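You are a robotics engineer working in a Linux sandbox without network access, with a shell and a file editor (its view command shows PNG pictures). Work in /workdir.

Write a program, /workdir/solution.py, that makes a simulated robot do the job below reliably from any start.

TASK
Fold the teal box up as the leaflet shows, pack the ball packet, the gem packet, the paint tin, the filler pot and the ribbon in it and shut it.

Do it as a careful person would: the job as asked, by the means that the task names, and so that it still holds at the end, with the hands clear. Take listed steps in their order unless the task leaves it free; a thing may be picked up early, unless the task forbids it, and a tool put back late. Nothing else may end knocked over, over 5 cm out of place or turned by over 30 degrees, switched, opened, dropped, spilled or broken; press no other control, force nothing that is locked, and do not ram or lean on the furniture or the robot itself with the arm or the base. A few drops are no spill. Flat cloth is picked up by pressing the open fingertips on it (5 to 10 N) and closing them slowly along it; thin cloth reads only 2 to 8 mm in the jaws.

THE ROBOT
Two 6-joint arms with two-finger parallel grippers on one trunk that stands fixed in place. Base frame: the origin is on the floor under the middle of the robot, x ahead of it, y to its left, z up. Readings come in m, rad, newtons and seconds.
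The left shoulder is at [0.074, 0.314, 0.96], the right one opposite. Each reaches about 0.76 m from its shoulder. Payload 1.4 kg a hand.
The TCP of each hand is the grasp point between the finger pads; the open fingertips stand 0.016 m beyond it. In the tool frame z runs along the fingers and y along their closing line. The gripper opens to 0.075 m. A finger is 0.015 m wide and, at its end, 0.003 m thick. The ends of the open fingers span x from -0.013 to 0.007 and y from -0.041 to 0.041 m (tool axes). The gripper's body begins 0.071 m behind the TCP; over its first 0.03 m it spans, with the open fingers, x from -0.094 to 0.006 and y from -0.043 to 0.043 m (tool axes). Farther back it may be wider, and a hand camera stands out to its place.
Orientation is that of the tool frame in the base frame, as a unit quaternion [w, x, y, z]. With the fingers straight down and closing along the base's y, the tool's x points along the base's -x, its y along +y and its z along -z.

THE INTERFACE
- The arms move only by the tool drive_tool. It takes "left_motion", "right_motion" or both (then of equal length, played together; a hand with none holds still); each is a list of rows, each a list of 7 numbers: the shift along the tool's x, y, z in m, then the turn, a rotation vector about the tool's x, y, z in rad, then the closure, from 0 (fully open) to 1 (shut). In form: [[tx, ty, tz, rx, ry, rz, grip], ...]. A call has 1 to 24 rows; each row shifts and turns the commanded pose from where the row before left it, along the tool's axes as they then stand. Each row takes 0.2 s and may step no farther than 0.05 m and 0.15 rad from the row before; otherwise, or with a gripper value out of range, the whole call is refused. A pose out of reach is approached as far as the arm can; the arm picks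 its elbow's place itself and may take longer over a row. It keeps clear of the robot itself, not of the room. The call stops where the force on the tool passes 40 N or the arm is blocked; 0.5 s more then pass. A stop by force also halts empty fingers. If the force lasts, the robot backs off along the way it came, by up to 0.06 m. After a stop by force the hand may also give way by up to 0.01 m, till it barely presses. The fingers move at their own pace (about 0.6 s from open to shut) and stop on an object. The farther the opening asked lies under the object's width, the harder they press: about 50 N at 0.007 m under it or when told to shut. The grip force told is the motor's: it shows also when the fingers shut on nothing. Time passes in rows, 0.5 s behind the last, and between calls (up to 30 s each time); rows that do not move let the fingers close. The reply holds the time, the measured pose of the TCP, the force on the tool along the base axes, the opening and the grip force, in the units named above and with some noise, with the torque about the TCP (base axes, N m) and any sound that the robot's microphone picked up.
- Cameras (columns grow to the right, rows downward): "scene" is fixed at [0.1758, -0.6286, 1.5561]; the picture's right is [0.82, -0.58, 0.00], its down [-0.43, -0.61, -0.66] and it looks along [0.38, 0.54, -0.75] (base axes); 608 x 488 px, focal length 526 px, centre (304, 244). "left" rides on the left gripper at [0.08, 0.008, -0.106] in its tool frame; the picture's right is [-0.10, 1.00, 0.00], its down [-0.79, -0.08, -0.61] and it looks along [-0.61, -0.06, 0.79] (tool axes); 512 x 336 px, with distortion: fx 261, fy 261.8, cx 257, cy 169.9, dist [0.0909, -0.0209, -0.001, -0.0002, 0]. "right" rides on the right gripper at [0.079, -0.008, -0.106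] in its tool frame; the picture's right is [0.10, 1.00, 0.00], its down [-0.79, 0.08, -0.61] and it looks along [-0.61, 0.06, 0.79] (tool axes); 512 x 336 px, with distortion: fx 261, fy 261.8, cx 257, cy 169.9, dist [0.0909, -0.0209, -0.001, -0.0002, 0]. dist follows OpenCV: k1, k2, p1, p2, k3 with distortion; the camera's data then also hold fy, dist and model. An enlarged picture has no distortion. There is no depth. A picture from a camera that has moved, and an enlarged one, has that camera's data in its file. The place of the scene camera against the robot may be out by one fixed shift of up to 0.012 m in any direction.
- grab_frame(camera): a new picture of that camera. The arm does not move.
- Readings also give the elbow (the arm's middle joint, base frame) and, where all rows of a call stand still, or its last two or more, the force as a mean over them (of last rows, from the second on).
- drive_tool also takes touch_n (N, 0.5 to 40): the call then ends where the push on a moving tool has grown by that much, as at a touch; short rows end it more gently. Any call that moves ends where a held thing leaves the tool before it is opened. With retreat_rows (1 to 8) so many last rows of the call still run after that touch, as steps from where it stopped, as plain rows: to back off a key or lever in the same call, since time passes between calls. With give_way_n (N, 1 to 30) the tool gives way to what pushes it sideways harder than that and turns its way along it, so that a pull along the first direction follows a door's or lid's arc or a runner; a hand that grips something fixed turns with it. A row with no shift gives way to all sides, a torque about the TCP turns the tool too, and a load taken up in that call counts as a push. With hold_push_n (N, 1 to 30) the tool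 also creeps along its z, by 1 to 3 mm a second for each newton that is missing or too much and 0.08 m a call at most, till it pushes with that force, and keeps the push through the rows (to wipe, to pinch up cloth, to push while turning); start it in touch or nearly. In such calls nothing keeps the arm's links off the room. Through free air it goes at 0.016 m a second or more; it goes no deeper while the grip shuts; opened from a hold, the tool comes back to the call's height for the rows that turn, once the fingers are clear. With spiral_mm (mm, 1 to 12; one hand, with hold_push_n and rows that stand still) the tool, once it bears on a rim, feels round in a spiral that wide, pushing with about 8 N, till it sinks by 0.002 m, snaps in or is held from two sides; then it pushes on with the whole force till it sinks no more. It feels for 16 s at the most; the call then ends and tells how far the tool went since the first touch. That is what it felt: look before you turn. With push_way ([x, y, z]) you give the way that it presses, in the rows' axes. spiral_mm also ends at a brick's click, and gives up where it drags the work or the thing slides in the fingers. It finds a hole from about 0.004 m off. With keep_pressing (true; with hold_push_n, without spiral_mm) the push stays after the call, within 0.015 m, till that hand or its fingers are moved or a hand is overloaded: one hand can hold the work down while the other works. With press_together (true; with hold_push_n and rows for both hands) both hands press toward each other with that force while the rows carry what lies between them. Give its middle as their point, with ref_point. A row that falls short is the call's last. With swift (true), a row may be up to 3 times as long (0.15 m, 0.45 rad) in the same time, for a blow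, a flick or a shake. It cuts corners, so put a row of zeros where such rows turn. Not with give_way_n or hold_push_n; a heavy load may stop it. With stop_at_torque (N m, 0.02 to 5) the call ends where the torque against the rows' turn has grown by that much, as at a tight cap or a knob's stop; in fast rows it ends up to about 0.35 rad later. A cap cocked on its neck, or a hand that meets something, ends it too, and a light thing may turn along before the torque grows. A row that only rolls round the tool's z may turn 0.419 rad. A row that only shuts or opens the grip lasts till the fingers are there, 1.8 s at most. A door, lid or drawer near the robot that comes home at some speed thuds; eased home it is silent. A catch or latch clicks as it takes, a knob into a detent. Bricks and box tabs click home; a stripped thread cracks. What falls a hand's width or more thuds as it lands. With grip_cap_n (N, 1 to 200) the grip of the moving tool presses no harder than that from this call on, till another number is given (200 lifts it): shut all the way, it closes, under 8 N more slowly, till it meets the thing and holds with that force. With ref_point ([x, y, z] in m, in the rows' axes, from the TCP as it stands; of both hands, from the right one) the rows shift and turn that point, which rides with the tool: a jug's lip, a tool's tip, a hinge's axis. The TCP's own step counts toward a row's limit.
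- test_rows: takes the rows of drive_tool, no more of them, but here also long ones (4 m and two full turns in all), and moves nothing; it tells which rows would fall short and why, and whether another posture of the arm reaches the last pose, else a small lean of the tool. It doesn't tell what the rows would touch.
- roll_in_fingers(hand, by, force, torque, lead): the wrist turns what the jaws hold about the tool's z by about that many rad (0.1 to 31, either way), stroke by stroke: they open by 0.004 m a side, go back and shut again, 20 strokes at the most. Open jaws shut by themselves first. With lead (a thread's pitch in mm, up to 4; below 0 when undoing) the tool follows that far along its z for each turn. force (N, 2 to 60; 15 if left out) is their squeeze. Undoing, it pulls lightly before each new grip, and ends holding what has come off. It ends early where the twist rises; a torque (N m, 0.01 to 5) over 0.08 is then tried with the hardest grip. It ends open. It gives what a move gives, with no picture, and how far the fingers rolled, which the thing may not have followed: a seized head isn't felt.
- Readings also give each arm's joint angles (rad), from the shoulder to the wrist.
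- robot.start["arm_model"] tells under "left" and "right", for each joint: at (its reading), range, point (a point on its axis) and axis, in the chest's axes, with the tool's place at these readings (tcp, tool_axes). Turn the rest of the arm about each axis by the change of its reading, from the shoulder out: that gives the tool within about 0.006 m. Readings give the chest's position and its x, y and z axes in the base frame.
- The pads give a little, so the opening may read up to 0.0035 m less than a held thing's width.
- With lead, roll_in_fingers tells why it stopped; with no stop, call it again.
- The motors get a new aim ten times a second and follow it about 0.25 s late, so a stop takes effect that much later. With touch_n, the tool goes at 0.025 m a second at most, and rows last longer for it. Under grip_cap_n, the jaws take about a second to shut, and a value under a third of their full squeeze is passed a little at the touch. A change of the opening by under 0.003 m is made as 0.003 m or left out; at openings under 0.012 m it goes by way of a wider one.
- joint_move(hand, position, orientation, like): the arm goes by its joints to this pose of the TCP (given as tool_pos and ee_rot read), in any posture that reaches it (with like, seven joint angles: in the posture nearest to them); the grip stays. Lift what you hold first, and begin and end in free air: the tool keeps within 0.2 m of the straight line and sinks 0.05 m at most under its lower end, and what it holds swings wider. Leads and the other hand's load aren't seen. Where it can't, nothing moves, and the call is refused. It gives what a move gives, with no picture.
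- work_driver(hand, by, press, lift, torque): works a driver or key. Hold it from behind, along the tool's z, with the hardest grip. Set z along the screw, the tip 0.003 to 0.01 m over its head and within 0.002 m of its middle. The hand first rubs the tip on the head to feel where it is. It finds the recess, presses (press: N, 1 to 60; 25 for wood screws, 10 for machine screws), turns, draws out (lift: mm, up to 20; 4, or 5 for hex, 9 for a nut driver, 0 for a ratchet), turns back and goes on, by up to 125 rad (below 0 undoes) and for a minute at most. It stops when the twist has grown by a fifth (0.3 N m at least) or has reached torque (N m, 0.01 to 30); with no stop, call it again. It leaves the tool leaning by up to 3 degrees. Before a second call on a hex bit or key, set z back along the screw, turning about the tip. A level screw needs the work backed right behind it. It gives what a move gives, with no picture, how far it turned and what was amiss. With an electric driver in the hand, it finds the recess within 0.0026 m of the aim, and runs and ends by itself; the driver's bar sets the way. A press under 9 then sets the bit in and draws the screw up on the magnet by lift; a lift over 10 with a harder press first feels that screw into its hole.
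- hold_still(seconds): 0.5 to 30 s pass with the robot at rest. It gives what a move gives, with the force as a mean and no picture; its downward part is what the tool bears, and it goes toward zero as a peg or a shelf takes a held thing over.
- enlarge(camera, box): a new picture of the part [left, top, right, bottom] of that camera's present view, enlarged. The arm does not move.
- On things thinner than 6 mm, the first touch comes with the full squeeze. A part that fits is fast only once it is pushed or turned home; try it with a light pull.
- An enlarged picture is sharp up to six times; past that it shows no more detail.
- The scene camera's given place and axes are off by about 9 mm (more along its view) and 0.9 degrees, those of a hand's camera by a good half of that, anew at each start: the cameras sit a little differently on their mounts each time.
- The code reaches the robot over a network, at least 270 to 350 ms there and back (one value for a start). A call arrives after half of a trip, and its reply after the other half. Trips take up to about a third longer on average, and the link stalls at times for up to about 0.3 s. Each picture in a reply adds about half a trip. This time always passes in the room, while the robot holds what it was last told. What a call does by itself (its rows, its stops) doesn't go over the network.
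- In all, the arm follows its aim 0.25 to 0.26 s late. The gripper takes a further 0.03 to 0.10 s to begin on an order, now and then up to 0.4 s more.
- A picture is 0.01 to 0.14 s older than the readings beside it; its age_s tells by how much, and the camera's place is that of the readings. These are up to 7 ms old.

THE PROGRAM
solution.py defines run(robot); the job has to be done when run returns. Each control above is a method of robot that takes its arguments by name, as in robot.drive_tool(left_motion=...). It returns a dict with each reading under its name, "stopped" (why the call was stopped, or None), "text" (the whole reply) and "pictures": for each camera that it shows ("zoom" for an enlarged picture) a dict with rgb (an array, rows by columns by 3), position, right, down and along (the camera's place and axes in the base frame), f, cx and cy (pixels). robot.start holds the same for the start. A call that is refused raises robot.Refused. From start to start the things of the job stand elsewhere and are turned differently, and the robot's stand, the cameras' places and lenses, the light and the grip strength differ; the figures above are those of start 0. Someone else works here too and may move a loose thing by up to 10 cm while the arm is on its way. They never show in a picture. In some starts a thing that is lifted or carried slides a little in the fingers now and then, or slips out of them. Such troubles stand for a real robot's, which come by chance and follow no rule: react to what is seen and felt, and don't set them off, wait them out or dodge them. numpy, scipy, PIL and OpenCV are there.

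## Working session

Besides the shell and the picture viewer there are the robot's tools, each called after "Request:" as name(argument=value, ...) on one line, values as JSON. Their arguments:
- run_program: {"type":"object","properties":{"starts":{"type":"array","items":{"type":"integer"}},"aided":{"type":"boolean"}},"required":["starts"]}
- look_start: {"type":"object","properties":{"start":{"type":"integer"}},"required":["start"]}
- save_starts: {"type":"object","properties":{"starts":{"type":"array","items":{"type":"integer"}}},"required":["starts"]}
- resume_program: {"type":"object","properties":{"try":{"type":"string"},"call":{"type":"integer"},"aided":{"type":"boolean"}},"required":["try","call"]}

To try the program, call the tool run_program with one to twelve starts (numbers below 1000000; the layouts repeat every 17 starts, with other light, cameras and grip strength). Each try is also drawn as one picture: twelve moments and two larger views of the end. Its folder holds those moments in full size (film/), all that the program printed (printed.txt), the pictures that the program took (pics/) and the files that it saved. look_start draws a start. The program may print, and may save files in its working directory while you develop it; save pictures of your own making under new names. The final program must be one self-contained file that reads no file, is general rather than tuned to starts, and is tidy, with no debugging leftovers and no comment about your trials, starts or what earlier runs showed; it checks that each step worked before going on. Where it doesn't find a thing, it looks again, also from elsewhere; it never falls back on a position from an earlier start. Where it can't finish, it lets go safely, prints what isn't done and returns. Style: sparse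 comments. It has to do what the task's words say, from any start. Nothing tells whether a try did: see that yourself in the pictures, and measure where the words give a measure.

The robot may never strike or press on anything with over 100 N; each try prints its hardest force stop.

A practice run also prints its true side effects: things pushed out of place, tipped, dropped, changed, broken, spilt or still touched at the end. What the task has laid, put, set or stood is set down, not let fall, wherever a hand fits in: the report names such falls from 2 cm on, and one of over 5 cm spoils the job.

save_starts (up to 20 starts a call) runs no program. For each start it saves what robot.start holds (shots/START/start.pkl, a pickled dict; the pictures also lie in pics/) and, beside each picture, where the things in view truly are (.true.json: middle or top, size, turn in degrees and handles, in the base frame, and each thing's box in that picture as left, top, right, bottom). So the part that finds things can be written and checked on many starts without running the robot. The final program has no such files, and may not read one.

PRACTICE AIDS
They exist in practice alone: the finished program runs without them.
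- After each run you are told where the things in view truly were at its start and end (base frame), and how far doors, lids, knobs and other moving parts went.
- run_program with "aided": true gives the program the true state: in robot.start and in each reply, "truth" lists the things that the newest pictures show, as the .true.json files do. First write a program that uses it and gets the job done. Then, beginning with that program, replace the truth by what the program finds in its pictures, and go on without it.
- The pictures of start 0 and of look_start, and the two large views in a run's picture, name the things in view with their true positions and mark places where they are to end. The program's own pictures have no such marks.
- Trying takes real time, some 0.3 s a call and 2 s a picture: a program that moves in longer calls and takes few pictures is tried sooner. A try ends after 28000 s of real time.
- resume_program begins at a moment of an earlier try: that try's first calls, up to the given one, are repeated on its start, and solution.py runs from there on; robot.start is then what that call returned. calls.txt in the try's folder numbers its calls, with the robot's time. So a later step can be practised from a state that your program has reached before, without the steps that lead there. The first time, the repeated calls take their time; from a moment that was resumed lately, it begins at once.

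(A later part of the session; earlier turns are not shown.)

```bash
cd /workdir && cat src/c_see.py; ls runs/084_start73/pics | sed -n '95,112p' | tr '\n' ' '; cat /tmp/it3.py
```

```text
class View:
    """A picture freed of its lens's distortion; read is where the camera was read to be, pose where it is."""

    def __init__(self, picture):
        u, _, vt = np.linalg.svd(np.column_stack([picture["right"], picture["down"], picture["along"]]))
        self.read = self.pose = frame(u @ vt, picture["position"])
        self.f = np.array([picture["f"], picture.get("fy", picture["f"])])
        self.centre = np.array([picture["cx"], picture["cy"]]) - 0.5
        K = np.array([[self.f[0], 0, self.centre[0]], [0, self.f[1], self.centre[1]], [0, 0, 1]])
        rgb = np.asarray(picture["rgb"], np.float32)
        self.size = np.array(rgb.shape[1::-1])
        maps = cv2.initUndistortRectifyMap(K, np.array(picture.get("dist", np.zeros(5)), float), None, K,
                                           rgb.shape[1::-1], cv2.CV_32FC1)
        self.valid = cv2.erode(cv2.remap(np.ones(rgb.shape[:2], np.float32), *maps, cv2.INTER_NEAREST),
                               np.ones((5, 5)), borderValue=0)
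        self.rgb = cv2.GaussianBlur(cv2.remap(rgb, *maps, cv2.INTER_CUBIC).clip(0, 255), (0, 0), 0.6)
        self.teal = tealness(self.rgb)

    def odds(self):
        """At half size: 1 where card shows, -1 on wood, a little below 0 where anything else may hide the card."""
        card = np.float32(self.teal > 0.18)
        odds = np.where(colours(self.rgb)["wood"], -1, -0.3) * (1 - cv2.dilate(card, np.ones((5, 5))))
        odds = (odds + card) * self.valid
        return cv2.resize(odds, None, fx=0.5, fy=0.5, interpolation=cv2.INTER_AREA)

    def shape(self, box):
        """Where the box would show, at half size."""
        mask = np.zeros(self.odds.shape, np.uint8)
        for T, corners in zip(box.frames.values(), HULLS):
            uv = self.project(apply(T, corners))
            uv = uv[uv[:, 0] != -1e3]
            if len(uv):
                cv2.fillConvexPoly(mask, cv2.convexHull(np.int32(8 * uv - 4)), 1, shift=4)
        return mask

    def agreement(self, box):
        return self.odds[self.shape(box) > 0].sum()

    def hide(self, parts):
        """Leaves out the grey things that lie within these convex hulls."""
        within = np.zeros_like(self.valid)
        for points in parts:
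            cv2.fillConvexPoly(within, cv2.convexHull(np.int32(self.project(points))), 1)
        grey = np.float32((self.teal < 0.15) & ~colours(self.rgb)["wood"]) * cv2.dilate(within, np.ones((7, 7)))
        self.valid *= 1 - cv2.dilate(cv2.erode(grey, np.ones((4, 4))), np.ones((9, 9)))

    @property
    def eye(self):
        return self.pose[:3, 3]

    def project(self, points):
        c = apply(inv(self.pose), points)
        return np.where(c[..., 2:] > 0.02, c[..., :2] / np.maximum(c[..., 2:], 0.02) * self.f + self.centre, -1e3)

    def rays(self, uv):
        n = (uv - self.centre) / self.f
        return np.concatenate([n, np.ones_like(n[..., :1])], -1) @ self.pose[:3, :3].T

    def holds(self, uv):
        return sample(self.valid, uv) > 0.99

    def gradient(self, points, normal):
        """How a shift of each point moves its picture along the normal (px per m)."""
        c = apply(inv(self.pose), points)
        n = normal * self.f
        return np.c_[n, -(n * c[:, :2]).sum(1) / c[:, 2]] / c[:, 2:] @ self.pose[:3, :3].T


def sample(image, uv):
    if uv.size == 0:
        return np.zeros(uv.shape[:-1] + image.shape[2:], np.float32)
    grid = uv.astype(np.float32).reshape(len(uv), -1, 2)
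    return cv2.remap(image, grid, None, cv2.INTER_LINEAR).reshape(uv.shape[:-1] + image.shape[2:])


def tealness(rgb):
    """About 0.3 or more on the card, near 0 on grey, below 0 on wood."""
    r, g, b = np.moveaxis(rgb, -1, 0)
    return (np.minimum(g, b + 0.25 * g) - r) / (g + 12)


def colours(rgb):
    r, g, b = np.moveaxis(rgb / (rgb.max(-1, keepdims=True) + 5), -1, 0)
    magenta, warm = (r - g > 0.04) & (b - g + 0.4 * (r - g) > 0.06), (r > 0.9 * g) & (g - b > 0.13)
    yellow = warm & (2 * g - r - b > 0.22)
    return {"purple": magenta & (b > r), "pink": magenta & (b <= r), "yellow": yellow, "wood": warm & ~yellow,
            "white": ~magenta & (np.ptp([r, g, b], axis=0) < np.where(r > b, 0.24, 0.18))}


class Rim:
    """The points of the card's edges where a view should pass from teal to something else."""

    def __init__(self, box, view, panels=NAMES, width=1.0):
        chosen = np.isin(RIM_PANEL, [NAMES.index(n) for n in panels])
        panel = RIM_PANEL[chosen]
        F = np.array(list(box.frames.values()))[panel]
        at = np.einsum("nij,nj->ni", F[:, :3, :3], RIM_AT[chosen]) + F[:, :3, 3]
        uv = view.project(at)
        along = view.project(at + 0.001 * np.einsum("nij,nj->ni", F[:, :3, :3], RIM_WAY[chosen])) - uv
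        length = np.linalg.norm(along, axis=1)
        keep = view.holds(uv) & (length > 0.1)
        panel, at, uv = panel[keep], at[keep], uv[keep]
        normal = along[keep, ::-1] * [1, -1] / length[keep, None]
        steps = np.array([-2.5 * width, -0.3, 0.3, 1.8 * width])
        steps = np.r_[steps, -steps[[3, 0]]]
        depth, teal = box.hit(view.eye, view.rays(uv + normal * steps[:, None, None]).reshape(-1, 3))
        depth, teal = depth.reshape(6, -1), teal.reshape(6, -1)
        bare = depth[1:3].min(0) > (at - view.eye) @ view.pose[:3, 2] - 0.005
        falls = teal[0] & teal[1] & ~teal[2] & ~teal[3]
        rises = teal[5] & teal[2] & ~teal[1] & ~teal[4]
        keep = bare & (falls | rises)
        self.panel, self.at, self.uv = panel[keep], at[keep], uv[keep]
        self.normal = (normal * np.where(falls, 1, -1)[:, None])[keep]

    def score(self, view):
        inner, outer = (sample(view.teal, self.uv + k * self.normal) for k in (-2.5, 1.3))
        return np.where(np.abs(inner) < 0.1, -0.02, np.clip(inner.clip(None, 0.45) - outer, 0, 0.3) - 0.12).sum()

    def offsets(self, view, reach):
        """How far along its normal each point's nearest edge lies; nan where there is none."""
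        steps = np.arange(-reach - 3, reach + 3.1, 0.5)
        uv = self.uv[:, None] + self.normal[:, None] * steps[:, None]
        rgb = sample(view.rgb, uv)
        green, teal = rgb[..., 1] - rgb[..., 0], tealness(rgb)
        drop = green[:, 3:-7] - green[:, 7:-3]
        before, peak, after = drop[:, :-2], drop[:, 1:-1], drop[:, 2:]
        inner, outer = teal[:, 2:-10], np.minimum(teal[:, 9:-3], teal[:, 11:-1])
        good = (peak >= before) & (peak > after) & (peak > 3) & (inner > 0.16) & (outer < 0.65 * inner - 0.02)
        good &= view.holds(uv[:, 6:-6])
        place = steps[6:-6] + 0.25 * (before - after) / np.minimum(before - 2 * peak + after, -1e-3)
        place = np.where(good, place, np.inf)
        best = place[np.arange(len(place)), np.abs(place).argmin(1)]
        return np.where(np.isfinite(best), best, np.nan)


LYING = np.array([0.03, 0.03, 0.002, 0.008, 0.008, 0.2])
LOOSE = np.array([0.05, 0.05, 0.05, 0.2, 0.2, 0.2])


class Fit:
    """The box fitted to the edges in a view; slack tells how many degrees each crease may be off."""

    def __init__(self, box, view, slack=None, play=LYING, reaches=(12, 8, 5, 3, 2, 2), panels=NAMES):
        spread = np.r_[play, [(slack or {}).get(n, 1.0) * RAD for n in CREASES]]
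        total = np.zeros(len(spread))
        self.box, self.count, self.share, self.merit = box, 0, 0.0, -np.inf
        for reach in reaches:
            rim = Rim(box, view, panels)
            off = rim.offsets(view, reach)
            found = np.isfinite(off)
            if found.sum() < 20:
                return
            at, g, off = rim.at[found], view.gradient(rim.at[found], rim.normal[found]), off[found]
            hinges = [(apply(box.frames[n], PANELS[n][1]), box.frames[n][:3, :3] @ PANELS[n][2]) for n in CREASES]
            swing = np.column_stack([np.cross(at - point, g) @ axis for point, axis in hinges])
            J = np.c_[g, np.cross(at - box.pose[:3, 3], g), swing * SWINGS[rim.panel[found]]]
            scale, step = max(0.5, reach / 4), np.zeros(len(spread))
            for _ in range(5):
                weight = 0.3 / scale ** 2 / (1 + ((off - J @ step) / scale) ** 2) ** 2
                info = J.T @ (J * weight[:, None]) + np.diag(spread ** -2)
                step = np.linalg.solve(info, J.T @ (weight * off) - total / spread ** 2)
            total += step
            pose = frame(rot(step[3:6]) @ box.pose[:3, :3], box.pose[:3, 3] + step[:3])
            box = Box(pose, {n: box.fold[n] + turn / RAD for n, turn in zip(CREASES, step[6:])})
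        met = np.zeros(len(found), bool)
        met[found] = np.abs(off - J @ step) < 1.2
        shown = met | (np.abs(sample(view.teal, rim.uv - 2.5 * rim.normal)) > 0.1)
        self.box, self.count, self.share = box, met.sum(), met.sum() / shown.sum()
        self.merit = self.count * self.share + 0.02 * view.agreement(box)
        self.covariance = np.linalg.inv(info)
        self.doubt = np.sqrt(np.diag(self.covariance))
        self.panel, self.met = rim.panel[shown], met[shown]

    @property
    def good(self):
        return self.count > (40 if self.share > 0.85 else 60) and self.share > 0.6 and self.doubt[:2].max() < 0.003

    def shows(self, crease):
        """Whether the edges that swing on this crease are where the fit has them, and settle its angle."""
        met = self.met[SWINGS[self.panel, CREASES.index(crease)]]
        return met.sum() >= 6 and met.mean() > 0.5 and self.doubt[6 + CREASES.index(crease)] < 3 * RAD


def swung(box, view, unsure):
    """The box with these creases at the angles in their ranges that suit the view best: by its shape, and by its edges."""
    def folded(angles):
        return box.folded(dict(zip(unsure, angles)))

    search = differential_evolution(lambda angles: -view.agreement(folded(angles)), list(unsure.values()),
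                                    maxiter=5 * len(unsure), popsize=12, tol=0, seed=0, polish=False)
    shaped = edged = folded(search.x)
    for i, (crease, (low, high)) in enumerate(unsure.items()):
        panels = [n for n in NAMES if crease in lineage(n) and not set(list(unsure)[i + 1:]) & set(lineage(n))]
        boxes = [edged.folded({crease: angle}) for angle in np.arange(low, high + 1, 1.5)]
        shapes = 0.01 * np.array([view.agreement(b) for b in boxes])
        edged = max(((shape + Rim(b, view, panels).score(view), b) for shape, b in zip(shapes, boxes)
                     if shape > shapes.max() - 3), key=lambda option: option[0])[1]
    return shaped, edged


def guesses(box, view, span, turn, count=5):
    """Poses on the table near the box's own at which its outline suits the view."""
    step = max(0.006, span / 14)
    zoom = view.f[0] / np.linalg.norm(view.eye - box.pose[:3, 3])
    rim = Rim(box, view, width=5 * zoom / 500)
    if len(rim.at) < 20:
        return []
    pick = np.linspace(0, len(rim.at) - 1, 120).astype(int)
    at, across = rim.at[pick], view.rays(rim.normal[pick] + view.centre) - view.pose[:3, 2]
    across *= 0.8 * step / np.linalg.norm(across, axis=1)[:, None]
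    teal = cv2.GaussianBlur((view.teal.clip(0.05, 0.3) - 0.05) * view.valid, (0, 0), 0.5 * step * zoom)
    shifts = np.array([(x, y, 0) for x in np.arange(-span, span + 1e-6, step) for y in np.arange(-span, span + 1e-6, step)])
    scored = []
    for yaw in np.arange(-turn, turn + 1e-6, step / 0.2):
        T = about(box.pose[:3, 3], Z * yaw)
        inner, outer = (view.project(apply(T, at + k * across) + shifts[:, None]) for k in (-1, 1))
        score = ((sample(teal, inner) - sample(teal, outer)) * view.holds(outer)).sum(1)
        scored += [(score[i], frame(None, shifts[i]) @ T @ box.pose) for i in np.argsort(-score)[:3]]
    poses = []
    for _, pose in sorted(scored, key=lambda s: -s[0]):
        if all(gap(pose, p)[0] > 2.5 * step or gap(pose, p)[1] > 12 * step for p in poses):
            poses.append(pose)
    return poses[:count]


def find_box(box, view, unsure=None, play=LYING, span=0.13, turn=0.6, reaches=(12, 8, 5, 3, 2, 2)):
    """Fits the box near where it was, else farther off; unsure gives the range of creases that have moved."""
    unsure = unsure or {}
    settled = [n for n in NAMES if not set(lineage(n)) & set(unsure)]
    slack = {n: 2 for n in CREASES if abs(box.fold[n]) > 5} | dict.fromkeys(unsure, 8)

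    def attempt(pose):
        fit = Fit(box.moved(pose), view, slack, play, reaches, settled)
        if not unsure:
            return fit
        found = swung(fit.box if fit.count > 30 else box.moved(pose), view, unsure)
        return max((Fit(b.moved(lying(*b.spot)), view, slack, play, (6, 4, 3, 2, 2)) for b in found), key=lambda f: f.merit)

    fits = [attempt(box.pose)]
    for reach, swing in ((0.03, 0.15), (span, turn)):
        if fits[0].good and fits[0].share > 0.7:
            break
        fits += [attempt(pose) for pose in guesses(box, view, reach, swing, 3)]
        fits.sort(key=lambda f: -f.merit)
    return fits[0]
1059_left.json 1059_left.png 1061_left.json 1061_left.png 1063_left.json 1063_left.png 1065_left.json 1065_left.png 1066_scene.json 1066_scene.png 1078_left.json 1078_left.png 1080_left.json 1080_left.png 1084_left.json 1084_left.png 1091_left.json 1091_left.png exec(open('/tmp/it.py').read().split("if __"+"name__")[0])
_m=cv2.matchTemplate; IM=[]
def mt(a,b,c): IM.append(a); return _m(a,b,c)
cv2.matchTemplate=mt; T=[]
for a in sys.argv[1:]:
    tag,n,name=a.split(':'); n=int(n); J,at,m=replay('0'+tag.replace('_','_start')); item=[i for i in J.items if i.name.startswith(name)][0]
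    v,Tr=at(n); c=np.array(Tr[item.name]['centre'])+np.r_[J.box.pose[:2,3]-Tr['teal box']['centre'][:2],0]; IM.clear()
    M=item.matches(v,J.box,frame(None,[*c[:2],BOARD]),.04); im=IM[:2]
    print(a,[(round(float(s),2),item.shade(v,p),((p[:2,3]-c[:2])*1e3).round().tolist(),round(float(item.matches(v,J.box,frame(None,[*p[:2,3],J.box.pose[2,3]+CARD/2]),.014)[0][0]),2)) for s,p in M if s>.3])
    T+=[overlay(v,None,1)[:250,80:430],cv2.resize(np.dstack([(im[0]+1)*127,(im[0]+1)*127,im[1]*255]).astype('u1'),(250,250),interpolation=0)]
sheet(T,4)
```

```bash
cd /workdir && ls && wc -l src/*.py && cat src/a_kin.py src/b_box.py src/d_arm.py
```

```text
__pycache__
calls.py
cl.sh
dev.py
glib.py
lk.py
mk.py
o.py
o.sh
old
pics
runs
sheet.py
shots
solution.py
src
start0
sub.py
tlib.py
   150 src/a_kin.py
   119 src/b_box.py
   248 src/c_see.py
   294 src/d_arm.py
   184 src/e_watch.py
   227 src/f_fold.py
   301 src/g_build.py
   334 src/h_pack.py
   182 src/i_shut.py
    48 src/j_run.py
  2087 total
import functools
import itertools
import re

import cv2
import numpy as np
from scipy.optimize import differential_evolution, least_squares
from scipy.spatial.transform import Rotation

X, Y, Z = np.eye(3)
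RAD = np.pi / 180


def unit(v):
    v = np.asarray(v, float)
    return v / np.linalg.norm(v)


def rot(v):
    return cv2.Rodrigues(np.asarray(v, float))[0]


def rotvec(R):
    return Rotation.from_matrix(R).as_rotvec()


def frame(R=None, p=(0, 0, 0)):
    T = np.eye(4)
    if R is not None:
        T[:3, :3] = R
    T[:3, 3] = p
    return T


def inv(T):
    return frame(T[:3, :3].T, -T[:3, :3].T @ T[:3, 3])


def apply(T, p):
    return np.asarray(p, float) @ T[:3, :3].T + T[:3, 3]


def about(point, v):
    R = rot(v)
    return frame(R, point - R @ point)


def blend(A, B, s):
    R = A[:3, :3] @ rot(s * rotvec(A[:3, :3].T @ B[:3, :3]))
    return frame(R, (1 - s) * A[:3, 3] + s * B[:3, 3])


def gap(A, B):
    return np.linalg.norm(A[:3, 3] - B[:3, 3]), np.linalg.norm(rotvec(A[:3, :3].T @ B[:3, :3]))


def aim(z, x):
    """Tool axes with the fingers along z and the camera side as near x as may be."""
    z = unit(z)
    x = unit(x - z * (z @ x))
    return np.column_stack([x, np.cross(z, x), z])


def heading(a):
    return np.array([np.cos(a), np.sin(a), 0.0])


def read_pose(reply, hand):
    w, x, y, z = reply[hand + "_ee_rot"]
    return frame(Rotation.from_quat([x, y, z, w]).as_matrix(), reply[hand + "_tool_pos"])


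class Chain:
    """The six joints of one arm."""

    USED = [0, 1, 3, 4, 5, 6]
    MASSES = np.array([0, 1.4, 1.0, 0.47, 0.4, 0.7])

    def __init__(self, start, hand):
        model = start["arm_model"][hand]
        chest = np.array(start["chest position"])
        self.at = np.array(model["at"])[self.USED]
        self.range = np.array(model["range"])[self.USED]
        self.point = np.array(model["point"])[self.USED] + chest
        self.axis = np.array([unit(a) for a in np.array(model["axis"])[self.USED]])
        axes = np.array(model["tool_axes"])
        self.tool = frame(aim(axes[2], axes[0]), np.array(model["tcp"]) + chest)
        p, a = self.point, self.axis
        wrist = p[5] + a[5] * ((p[4] - p[5]) @ a[5])
        self.wrist = apply(inv(self.tool), wrist)
        self.offset = np.linalg.norm((p[1] - p[0])[:2])
        self.links = [np.linalg.norm(v) for v in (p[2] - p[1], p[3] - p[2], wrist - p[3])]
        self.centres = [p[0], (p[1] + p[2]) / 2, (p[2] + p[3]) / 2, (p[3] + wrist) / 2, wrist,
                        apply(self.tool, [-0.04, 0, -0.09])]
        self.sign = np.array([a[0, 2], 1, 1, 1, -a[4] @ np.cross(a[1], unit(p[3] - wrist)),
                              a[5] @ self.tool[:3, 2]]).round()
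        self.zero = np.zeros(6)
        self.zero = self.at - self.solve(self.tool)[0]
        self.range[2, 0] = self.zero[2] + 0.25

    def frames(self, q):
        T, out = np.eye(4), []
        for point, axis, turn in zip(self.point, self.axis, q - self.at):
            T = T @ about(point, axis * turn)
            out.append(T)
        return out

    def forward(self, q):
        return self.frames(q)[-1] @ self.tool

    def axes(self, frames):
        return (np.array([apply(T, p) for T, p in zip(frames, self.point)]),
                np.array([T[:3, :3] @ a for T, a in zip(frames, self.axis)]))

    def torques(self, q, point, force):
        """What the joints have to give for a force at a point of the tool."""
        frames = self.frames(q)
        points, axes = self.axes(frames)
        return (axes * np.cross(apply(frames[-1] @ self.tool, point) - points, force)).sum(1)

    def weights(self, q):
        """What the joints have to give to carry the arm."""
        frames = self.frames(q)
        points, axes = self.axes(frames)
        centres = np.array([apply(T, c) for T, c in zip(frames, self.centres)])
        beyond = np.triu(np.ones((6, 6))) * self.MASSES
        return (axes * np.cross(beyond @ centres - beyond.sum(1)[:, None] * points, 9.81 * Z)).sum(1)

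    def solve(self, T):
        """Joint angles, and where the elbow, the knuckle and the wrist then are."""
        wrist = apply(T, self.wrist)
        d = wrist - self.point[0]
        swing = np.arctan2(d[1], d[0])
        radial = heading(swing)
        normal = np.cross(Z, radial)
        z = T[:3, 2]
        u = unit(z - normal * (z @ normal))
        l1, l2, l3 = self.links
        shoulder = np.r_[self.point[0, :2], self.point[1, 2]] + self.offset * radial
        knuckle = wrist - l3 * u
        r, h = (knuckle - shoulder) @ radial, (knuckle - shoulder)[2]
        c = (r * r + h * h - l1 * l1 - l2 * l2) / (2 * l1 * l2)
        bend = np.arccos(np.clip(c, -1, 1))
        rise = np.arctan2(h, r) + np.arctan2(l2 * np.sin(bend), l1 + l2 * np.cos(bend))
        pitch = rise - bend + np.pi / 2 - np.arctan2(u @ radial, -u[2])
        back = np.cross(normal, u)
        roll = np.arctan2(np.cross(back, T[:3, 0]) @ z, back @ T[:3, 0])
        q = self.zero + self.sign * [swing, -rise, bend, pitch, -np.arcsin(z @ normal), roll]
        elbow = shoulder + l1 * (np.cos(rise) * radial + np.sin(rise) * Z)
        return q, (elbow, knuckle, wrist)


TABLE = 0.740
CARD = 0.0028


def mirrored(points):
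    return [(-x, y) for x, y in points[::-1]]


def build_panels():
    """name: (parent, hinge point, hinge axis, outline) in the flat blank; x to the far side, y to the front."""
    def whole(half):
        return half + mirrored(half)

    ear = [(84.8, 83.5), (133, 83.5), (133, 122.5), (123.2, 142.3), (84.8, 142.3)]
    wing = [(76.5, -295), (122.7, -276.2), (122.7, -193.5), (114, -176.3), (104.3, -162), (95.4, -152.1),
            (86, -146.3), (76.5, -145)]
    table = {
        "base": (None, (0, 0), X, whole([(81.5, -86.5), (81.5, 86.5)])),
        "front": ("base", (0, 86.5), X, whole([(83, 86.5), (83, 139.7)])),
        "top": ("front", (0, 139.7), X, whole([(78.8, 139.7), (78.5, 146.5)])),
        "inner": ("top", (0, 146.5), X, whole([(78.5, 146.5), (75.5, 196.5)])),
        "back": ("base", (0, -86.5), -X, whole([(81.7, -139.7), (81.7, -86.5)])),
        "lid": ("back", (0, -139.7), -X, whole([(78.2, -302.4), (78.2, -139.7)])),
        "flap": ("lid", (0, -302.4), -X, whole([(60.7, -345.3), (72.5, -302.4)])),
    }
    for side, s in SIDES.items():
        flip = list if s > 0 else mirrored
        table[side] = ("base", (81.5 * s, 0), -s * Y, flip([(81.5, -83.5), (134.8, -83.5), (134.8, 83.5), (81.5, 83.5)]))
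        table[side + " front ear"] = (side, (0, 83.5), X, flip(ear))
        table[side + " back ear"] = (side, (0, -83.5), -X, flip([(x, -y) for x, y in ear[::-1]]))
        table[side + " wing"] = ("lid", (76.5 * s, 0), -s * Y, flip(wing))
        table[side + " tab"] = ("inner", (0, 196.5), X, flip([(27, 196.5), (63, 196.5), (60, 199.5), (30, 199.5)]))
    return {name: (parent, np.r_[hinge, 0] / 1000, axis, np.array(outline) / 1000)
            for name, (parent, hinge, axis, outline) in table.items()}


def lineage(name):
    return [name] + lineage(PANELS[name][0]) if name else []


def walls(outline):
    """Outward normals and offsets of a convex outline's edges."""
    d = np.roll(outline, -1, 0) - outline
    normal = np.c_[d[:, 1], -d[:, 0]] / np.linalg.norm(d, axis=1)[:, None]
    return normal, (normal * outline).sum(1)


def beyond(outline, points):
    normal, offset = walls(outline)
    return (points[..., :2] @ normal.T - offset).max(-1)


def build_rim(step=0.005):
    """Each panel as a slab of planes (flagged where they show teal), and points along the edges of its faces."""
    slabs, rows = [], []
    for i, (name, (parent, _, _, outline)) in enumerate(PANELS.items()):
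        kin = [PANELS[n][3] for n in NAMES if n == parent or PANELS[n][0] == name]
        planes = [(0, 0, 1, CARD / 2, 1), (0, 0, -1, CARD / 2, 1)]
        for a, b, normal, offset in zip(outline, np.roll(outline, -1, 0), *walls(outline)):
            length = np.linalg.norm(b - a)
            count = max(1, int(length / step))
            points = a + np.outer((np.arange(count) + 0.5) / count, b - a)
            joined = np.min([beyond(k, points + 0.001 * normal) for k in kin], 0) < 0
            planes.append((*normal, 0, offset, joined.mean() > 0.6))
            rows += [(i, *p, z, *(b - a) / length, 0) for p in points for z in (CARD / 2, -CARD / 2) if length > 0.008]
        slabs.append(np.array(planes, float))
    rows = np.array(rows)
    return slabs, rows[:, 0].astype(int), rows[:, 1:4], rows[:, 4:7]


SIDES = {"near": -1, "far": 1}
PANELS = build_panels()
NAMES = list(PANELS)
CREASES = [n for n in NAMES[1:] if not n.endswith("tab")]
SWINGS = np.array([[crease in lineage(name) for crease in CREASES] for name in NAMES])
SLABS, RIM_PANEL, RIM_AT, RIM_WAY = build_rim()
HULLS = [np.array([(*point, z) for a, b in zip(outline, np.roll(outline, -1, 0)) for point in np.linspace(a, b, 5)[1:]
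                   for z in (CARD / 2, -CARD / 2)]) for *_, outline in PANELS.values()]


def lying(x, y, yaw):
    return frame(rot(Z * yaw), [x, y, TABLE + CARD / 2])


class Box:
    """Where the base lies and how far each crease is folded (degrees)."""

    def __init__(self, pose, fold=None):
        self.pose = pose
        self.fold = dict.fromkeys(NAMES[1:], 0.0) | (fold or {})
        self.frames = {"base": pose}
        for name in NAMES[1:]:
            parent, hinge, axis, _ = PANELS[name]
            self.frames[name] = self.frames[parent] @ about(hinge, axis * self.fold[name] * RAD)

    @property
    def spot(self):
        return self.pose[0, 3], self.pose[1, 3], np.arctan2(self.pose[1, 0], self.pose[0, 0])

    def folded(self, fold):
        return Box(self.pose, self.fold | fold)

    def moved(self, pose):
        return Box(pose, self.fold)

    def hit(self, eye, rays):
        """How far along each ray the card is met, and whether it shows teal there."""
        depth, teal = np.full(len(rays), np.inf), np.zeros(len(rays), bool)
        for name, planes in zip(NAMES, SLABS):
            back = inv(self.frames[name])
            slope = rays @ (planes[:, :3] @ back[:3, :3]).T + 1e-12
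            t = (planes[:, 3] - planes[:, :3] @ apply(back, eye)) / slope
            entries = np.where(slope < 0, t, -np.inf)
            enter = entries.max(1)
            met = (enter < np.where(slope > 0, t, np.inf).min(1)) & (enter > 0) & (enter < depth)
            depth[met], teal[met] = enter[met], planes[entries[met].argmax(1), 4] > 0
        return depth, teal


OPENING = 0.075
TIP = np.array([-0.003, 0, 0.016])
NO_FORCE = np.zeros(3)


class Trouble(Exception):
    pass


def tool(z, cam, point, at=TIP):
    """The pose with the fingers along z, the camera towards cam and the tool's point at on this point."""
    R = aim(z, cam)
    return frame(R, point - R @ at)


def raised(pose, height):
    return frame(None, Z * height) @ pose


def backed(pose, distance):
    return pose @ frame(None, -Z * distance)


def hand_hull(width):
    """Points on the fingers, the gripper's body and the camera, with the jaws this wide."""
    fingers = [(x, side * (500 * width + y), 16 - d) for d in range(0, 72, 7) for x in np.linspace(-13 - 0.93 * d, 7, 5)
               for y in (0, 3 + 0.325 * d) for side in (-1, 1)]
    body = itertools.product(np.linspace(-94, 6, 6), (-43, 0, 43), [-71])
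    camera = itertools.product((60, 97), (-20, 20), (-93, -118))
    return np.array([*fingers, *body, *camera]) / 1000


class Hand:
    """One arm: what it was told, where it is meant to be, and how its readings differ from the truth."""

    # joint offsets, base shift, camera shift and turn, give of the big and the small joints under weight
    PRIOR = np.r_[0, -0.03, np.zeros(13), 0.1 * RAD, 0.7 * RAD]
    SPREAD = np.r_[0.02, 0.04, 0.04, 0.08, 0.04, 0.03, [0.015] * 3, 0.004, 0.004, 0.007, [0.007] * 3, 0.04 * RAD, 0.3 * RAD]
    SOFTNESS = 1 / np.repeat([80, 10], 3)
    FLEX = np.repeat([0.06, 0.42], 3) * RAD
    # balls that stand for the hand
    BALLS = np.array([(0, 0, 0, 24), (-12, 0, -35, 17), (-50, 0, -50, 17), (-12, 35, -85, 15), (-12, -35, -85, 15),
                      (-75, 35, -85, 15), (-75, -35, -85, 15), (-44, 0, -125, 32), (80, 0, -106, 15)]) / 1000

    def __init__(self, start, name):
        self.name = name
        self.chain = Chain(start, name)
        self.mount = inv(read_pose(start, name)) @ View(start["pictures"][name]).read
        self.errors = self.PRIOR.copy()
        self.width, self.at, self.cap = OPENING, TIP, 200
        self.note(start)
        self.yield_to_stop()
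        self.adrift = False

    def note(self, reply):
        self.read = read_pose(reply, self.name)
        self.opening, self.squeeze = reply[self.name + "_gripper_width"], reply[self.name + "_gripper_force"]

    def yield_to_stop(self):
        self.told, self.force, self.trim, self.adrift = self.read, NO_FORCE, np.zeros(6), True
        self.want = self.true(self.chain.solve(self.read)[0])

    def bend(self, q, errors):
        return errors[:6] - np.repeat(errors[15:], 3) * self.chain.weights(q)

    def true(self, q, errors=None):
        errors = self.errors if errors is None else errors
        return frame(None, errors[6:9]) @ self.chain.forward(q + self.bend(q, errors))

    def joints(self, pose):
        """What the motors read when the hand truly has this pose."""
        q = self.chain.solve(frame(None, -self.errors[6:9]) @ pose)[0]
        return q - self.bend(q - self.bend(q, self.errors), self.errors)

    def lens(self, errors):
        return self.mount @ frame(rot(errors[12:15]), errors[9:12])

    def camera(self, view, errors=None):
        errors = self.errors if errors is None else errors
        q = self.chain.solve(view.read @ inv(self.mount))[0]
        return self.true(q, errors) @ self.lens(errors)

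    def order(self, pose, force=NO_FORCE, at=TIP):
        """The joint angles to command so that the soft arm has this pose and pushes with this force."""
        q = self.joints(pose)
        if not force.any():
            return q
        lead = self.chain.torques(q, at, force) * (self.SOFTNESS + self.FLEX)
        shift, turn = gap(self.chain.forward(q), self.chain.forward(q + lead))
        return q + lead / max(1, shift / 0.082, turn / 0.26)

    @property
    def pose(self):
        q = self.chain.solve(self.read)[0]
        return self.true(q - self.FLEX * self.chain.torques(q, self.at, self.force))

    def ease(self, pose, force=NO_FORCE, at=TIP):
        """How far this pose keeps from the joints' ends, the table, the trunk and the other arm; below 0 it can't be had."""
        height = (apply(pose, self.BALLS[3:, :3])[:, 2] - self.BALLS[3:, 3]).min() - TABLE - 0.01
        return min(3 * height, *(self.room(self.order(pose, f, at)) for f in ((force, NO_FORCE) if force.any() else (force,))))

    def lifted(self, pose, height):
        """The pose raised, and drawn in as far as the arm's length asks for."""
        pose = raised(pose, max(0, height))
        inward = frame(None, 0.005 * unit((self.chain.point[0] - pose[:3, 3]) * [1, 1, 0]))
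        for _ in range(30):
            if self.joints(pose)[2] > self.chain.range[2, 0] + 0.04:
                break
            pose = inward @ pose
        return pose

    def above(self, q, height):
        """The joint angles changed so that neither fingertip hangs under this height."""
        pose = self.true(q)
        lack = height - apply(pose, TIP)[2] + abs(pose[2, 1]) * self.width / 2
        return self.joints(self.lifted(pose, lack)) if lack > 0 else q

    def balls(self, pose):
        elbow, knuckle, wrist = self.chain.solve(pose)[1]
        centres = np.vstack([apply(pose, self.BALLS[:, :3]), wrist, knuckle, (elbow + 3 * knuckle) / 4])
        return np.c_[centres, np.r_[self.BALLS[:, 3], 0.05, 0.04, 0.05]]

    def room(self, q):
        balls = self.balls(self.chain.forward(q))
        plate = np.hypot(np.maximum(balls[:, 0] - 0.175, 0), np.maximum(np.abs(balls[:, 2] - 0.858) - 0.038, 0))
        other = (np.linalg.norm(balls[:, None, :3] - self.others[:, :3], axis=2) - self.others[:, 3]).min(1)
        room = (np.minimum(plate, other) - balls[:, 3]).min()
        return min((q - self.chain.range[:, 0]).min(), (self.chain.range[:, 1] - q).min(), 3 * room)

    def easiest(self, options, poses, enough=0.07):
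        """The first option whose poses are all had with ease, else the one that comes nearest to that."""
        best, most = None, -np.inf
        for option in options:
            ease = min(self.ease(*p) if isinstance(p, tuple) else self.ease(p) for p in poses(option))
            if ease > most:
                best, most = option, ease
            if ease > enough:
                break
        return best

    def calibrate(self, sightings, spot, leeway):
        """Fits the errors to views of the box at rest; gives the box's spot and each view's misfit in m."""
        seen = [(view, inv(view.pose) @ fit.box.pose, fit.covariance[:6, :6]) for view, fit in sightings]
        seen = [(view, T, np.linalg.inv(np.linalg.cholesky(4 * C + np.diag(np.repeat([0.0005, 0.002], 3) ** 2))))
                for view, T, C in seen]
        prior, spread = np.r_[self.PRIOR, spot], np.r_[self.SPREAD, leeway, leeway, 5 * leeway]

        def misses(p):
            box = lying(*p[-3:])
            poses = [self.camera(view, p[:-3]) @ T for view, T, _ in seen]
            return [np.r_[T[:3, 3] - box[:3, 3], rotvec(T[:3, :3] @ box[:3, :3].T)] for T in poses]

        def residuals(p):
            return np.concatenate([W @ miss for miss, (_, _, W) in zip(misses(p), seen)] + [(p - prior) / spread])

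        p = least_squares(residuals, np.r_[self.errors, spot], loss="soft_l1", f_scale=2, x_scale=spread, ftol=1e-3).x
        self.errors = p[:-3]
        self.want = self.true(self.chain.solve(self.told)[0])
        return p[-3:], np.linalg.norm(np.array(misses(p))[:, :3], axis=1)


class Rig:
    """Moves the hands by true poses."""

    def __init__(self, robot):
        self.robot = robot
        self.left, self.right = self.hands = [Hand(robot.start, name) for name in ("left", "right")]
        self.clicks = 0
        self.note(robot.start)

    def note(self, reply):
        for hand in self.hands:
            hand.note(reply)
        for hand, other in (self.hands, self.hands[::-1]):
            hand.others = other.balls(other.read)
        self.clicks += sum(line.count("click") for line in reply.get("text", "").split("\n") if line.startswith("heard"))
        return reply

    def wait(self, seconds):
        self.note(self.robot.hold_still(seconds=seconds))

    def view(self, hand):
        view = View(self.robot.grab_frame(camera=hand.name)["pictures"][hand.name])
        hull = hand_hull(hand.opening + 0.001)
        fingers, body = hull[hull[:, 2] > -0.06], hull[hull[:, 2] == -0.071]
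        parts = fingers[fingers[:, 1] > 0], fingers[fingers[:, 1] < 0], np.r_[body, body - 0.035 * Z]
        view.pose = hand.lens(hand.errors)
        view.hide(parts)
        view.pose = hand.camera(view)
        return view

    def play(self, hand, steps, cap=200):
        """Drives through joint angles and openings. A card's edge that slips off a finger is no reason to stop."""
        for _ in range(50):
            rows, reached, told = [], [], hand.told
            for index, (q, width) in enumerate(steps):
                pose = hand.chain.forward(np.clip(q, *(hand.chain.range + [0.005, -0.005]).T))
                shift, turn = gap(told, pose)
                count = int(max(shift / 0.048, turn / 0.145)) + 1
                for way in [blend(told, pose, (i + 1) / count) for i in range(count)]:
                    step, told = inv(told) @ way, way
                    rows.append([*step[:3, 3].tolist(), *rotvec(step[:3, :3]).tolist(),
                                 float(np.clip(1 - width / OPENING, 0, 1))])
                    reached.append((index, way))
            reply = self.note(self.robot.drive_tool(**{hand.name + "_motion": rows[:24]}, grip_cap_n=min(cap, hand.cap)))
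            stop = reply["stopped"]
            short = re.search(r"row (\d+): ([^;]*); short by (\S+) m and ([\d.]+) rad", reply["text"])
            if stop:
                self.recover(hand, stop)
                steps = steps[reached[int(re.search(r"row (\d+)", stop)[1]) - 1][0]:]
            elif short:
                if float(short[3]) > 0.008 or float(short[4]) > 0.15:
                    hand.yield_to_stop()
                    raise Trouble(short[2])
                hand.told, hand.adrift = hand.read, True
                steps = steps[reached[int(short[1]) - 1][0] + 1:]
                if not steps:
                    return
            elif len(rows) > 24:
                hand.told, steps = reached[23][1], steps[reached[24][0]:]
            else:
                hand.told = told
                return
        raise Trouble("the arm keeps being stopped")

    def recover(self, hand, stop):
        """A stop takes the push off both hands; one that was holding the work takes it up again."""
        other = self.left if hand is self.right else self.right
        for each in self.hands:
            each.told, each.adrift = each.read, True
        if other.name + " hand" in stop:
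            other.yield_to_stop()
        elif other.force.any():
            self.move(other, other.want, force=other.force, at=other.at)
        if "left the tool" not in stop:
            hand.yield_to_stop()
            raise Trouble(stop)

    def move(self, hand, poses, width=None, force=NO_FORCE, at=TIP, speed=0.15, turn=0.7, settle=0, cap=200):
        """Goes straight from pose to pose; settle is how often the arm's lag is then made up for."""
        poses = poses if isinstance(poses, list) else [poses]
        widths = width if isinstance(width, list) else [hand.width if width is None else width] * len(poses)
        steps = []
        for pose, hand.width in zip(poses, widths):
            shift, angle = gap(hand.want, pose)
            count = int(max(5 * shift / speed, 5 * angle / turn, np.linalg.norm(force - hand.force) / 4)) + 1
            for s in np.arange(1, count + 1) / count:
                q = hand.order(hand.lifted(blend(hand.want, pose, s), 0), (1 - s) * hand.force + s * force, at)
                steps.append((q + hand.trim, hand.width))
            hand.want, hand.force, hand.at = pose, force, at
        self.play(hand, steps, cap)
        for _ in range(settle):
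            if np.linalg.norm(apply(hand.pose, at) - apply(hand.want, at)) < 0.001:
                break
            lag = hand.joints(hand.want) - hand.joints(hand.pose)
            hand.trim = np.clip(hand.trim + 0.8 * lag, -0.03, 0.03)
            self.play(hand, [(hand.order(hand.want, force, at) + hand.trim, hand.width)], cap)

    def grip(self, hand, width, cap=200):
        self.move(hand, [hand.want] * 3, width, hand.force, hand.at, cap=cap)

    def travel(self, hand, pose, width=None, over=0.0):
        """Goes by the joints through free air, on a long way with the fingertips at the height over; they close last."""
        way = [hand.want, hand.lifted(pose, 0)]
        shift, turn = gap(*way)
        if shift > 0.05 or turn > 0.5:
            way[1:1] = [hand.lifted(T, over - apply(T, TIP)[2]) for T in way]
        if hand.adrift:
            self.anchor(hand)
        low, high = (hand.chain.range + [0.01, -0.01]).T
        way = [np.clip(hand.joints(T), low, high) for T in way]
        width = hand.width if width is None else width
        steps = []
        for a, b in zip(way, way[1:]):
            hand.width = width if b is way[-1] else max(width, hand.width)
            count = int(np.abs(b - a) @ [0.5, 0.5, 0.4, 0.25, 0.2, 0.05] / 0.06 + np.abs(b - a).max() / 0.16) + 1
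            path = np.linspace(a, b, count + 1)[1:]
            if len(way) > 2 and a is way[1]:
                path[:-1] = np.reshape([hand.above(q, over - 0.012) for q in path[:-1]], (-1, 6))
            steps += [(q, hand.width) for q in path]
        hand.want, hand.force, hand.trim = hand.true(way[-1]), NO_FORCE, np.zeros(6)
        self.play(hand, steps)

    def anchor(self, hand):
        """After a stop the commanded pose is known only roughly; a move by the joints sets it anew."""
        pose = hand.read
        x, y, z, w = Rotation.from_matrix(pose[:3, :3]).as_quat().tolist()
        try:
            self.note(self.robot.joint_move(hand=hand.name, position=pose[:3, 3].tolist(), orientation=[w, x, y, z]))
        except self.robot.Refused:
            return
        hand.told, hand.adrift = pose, False
```

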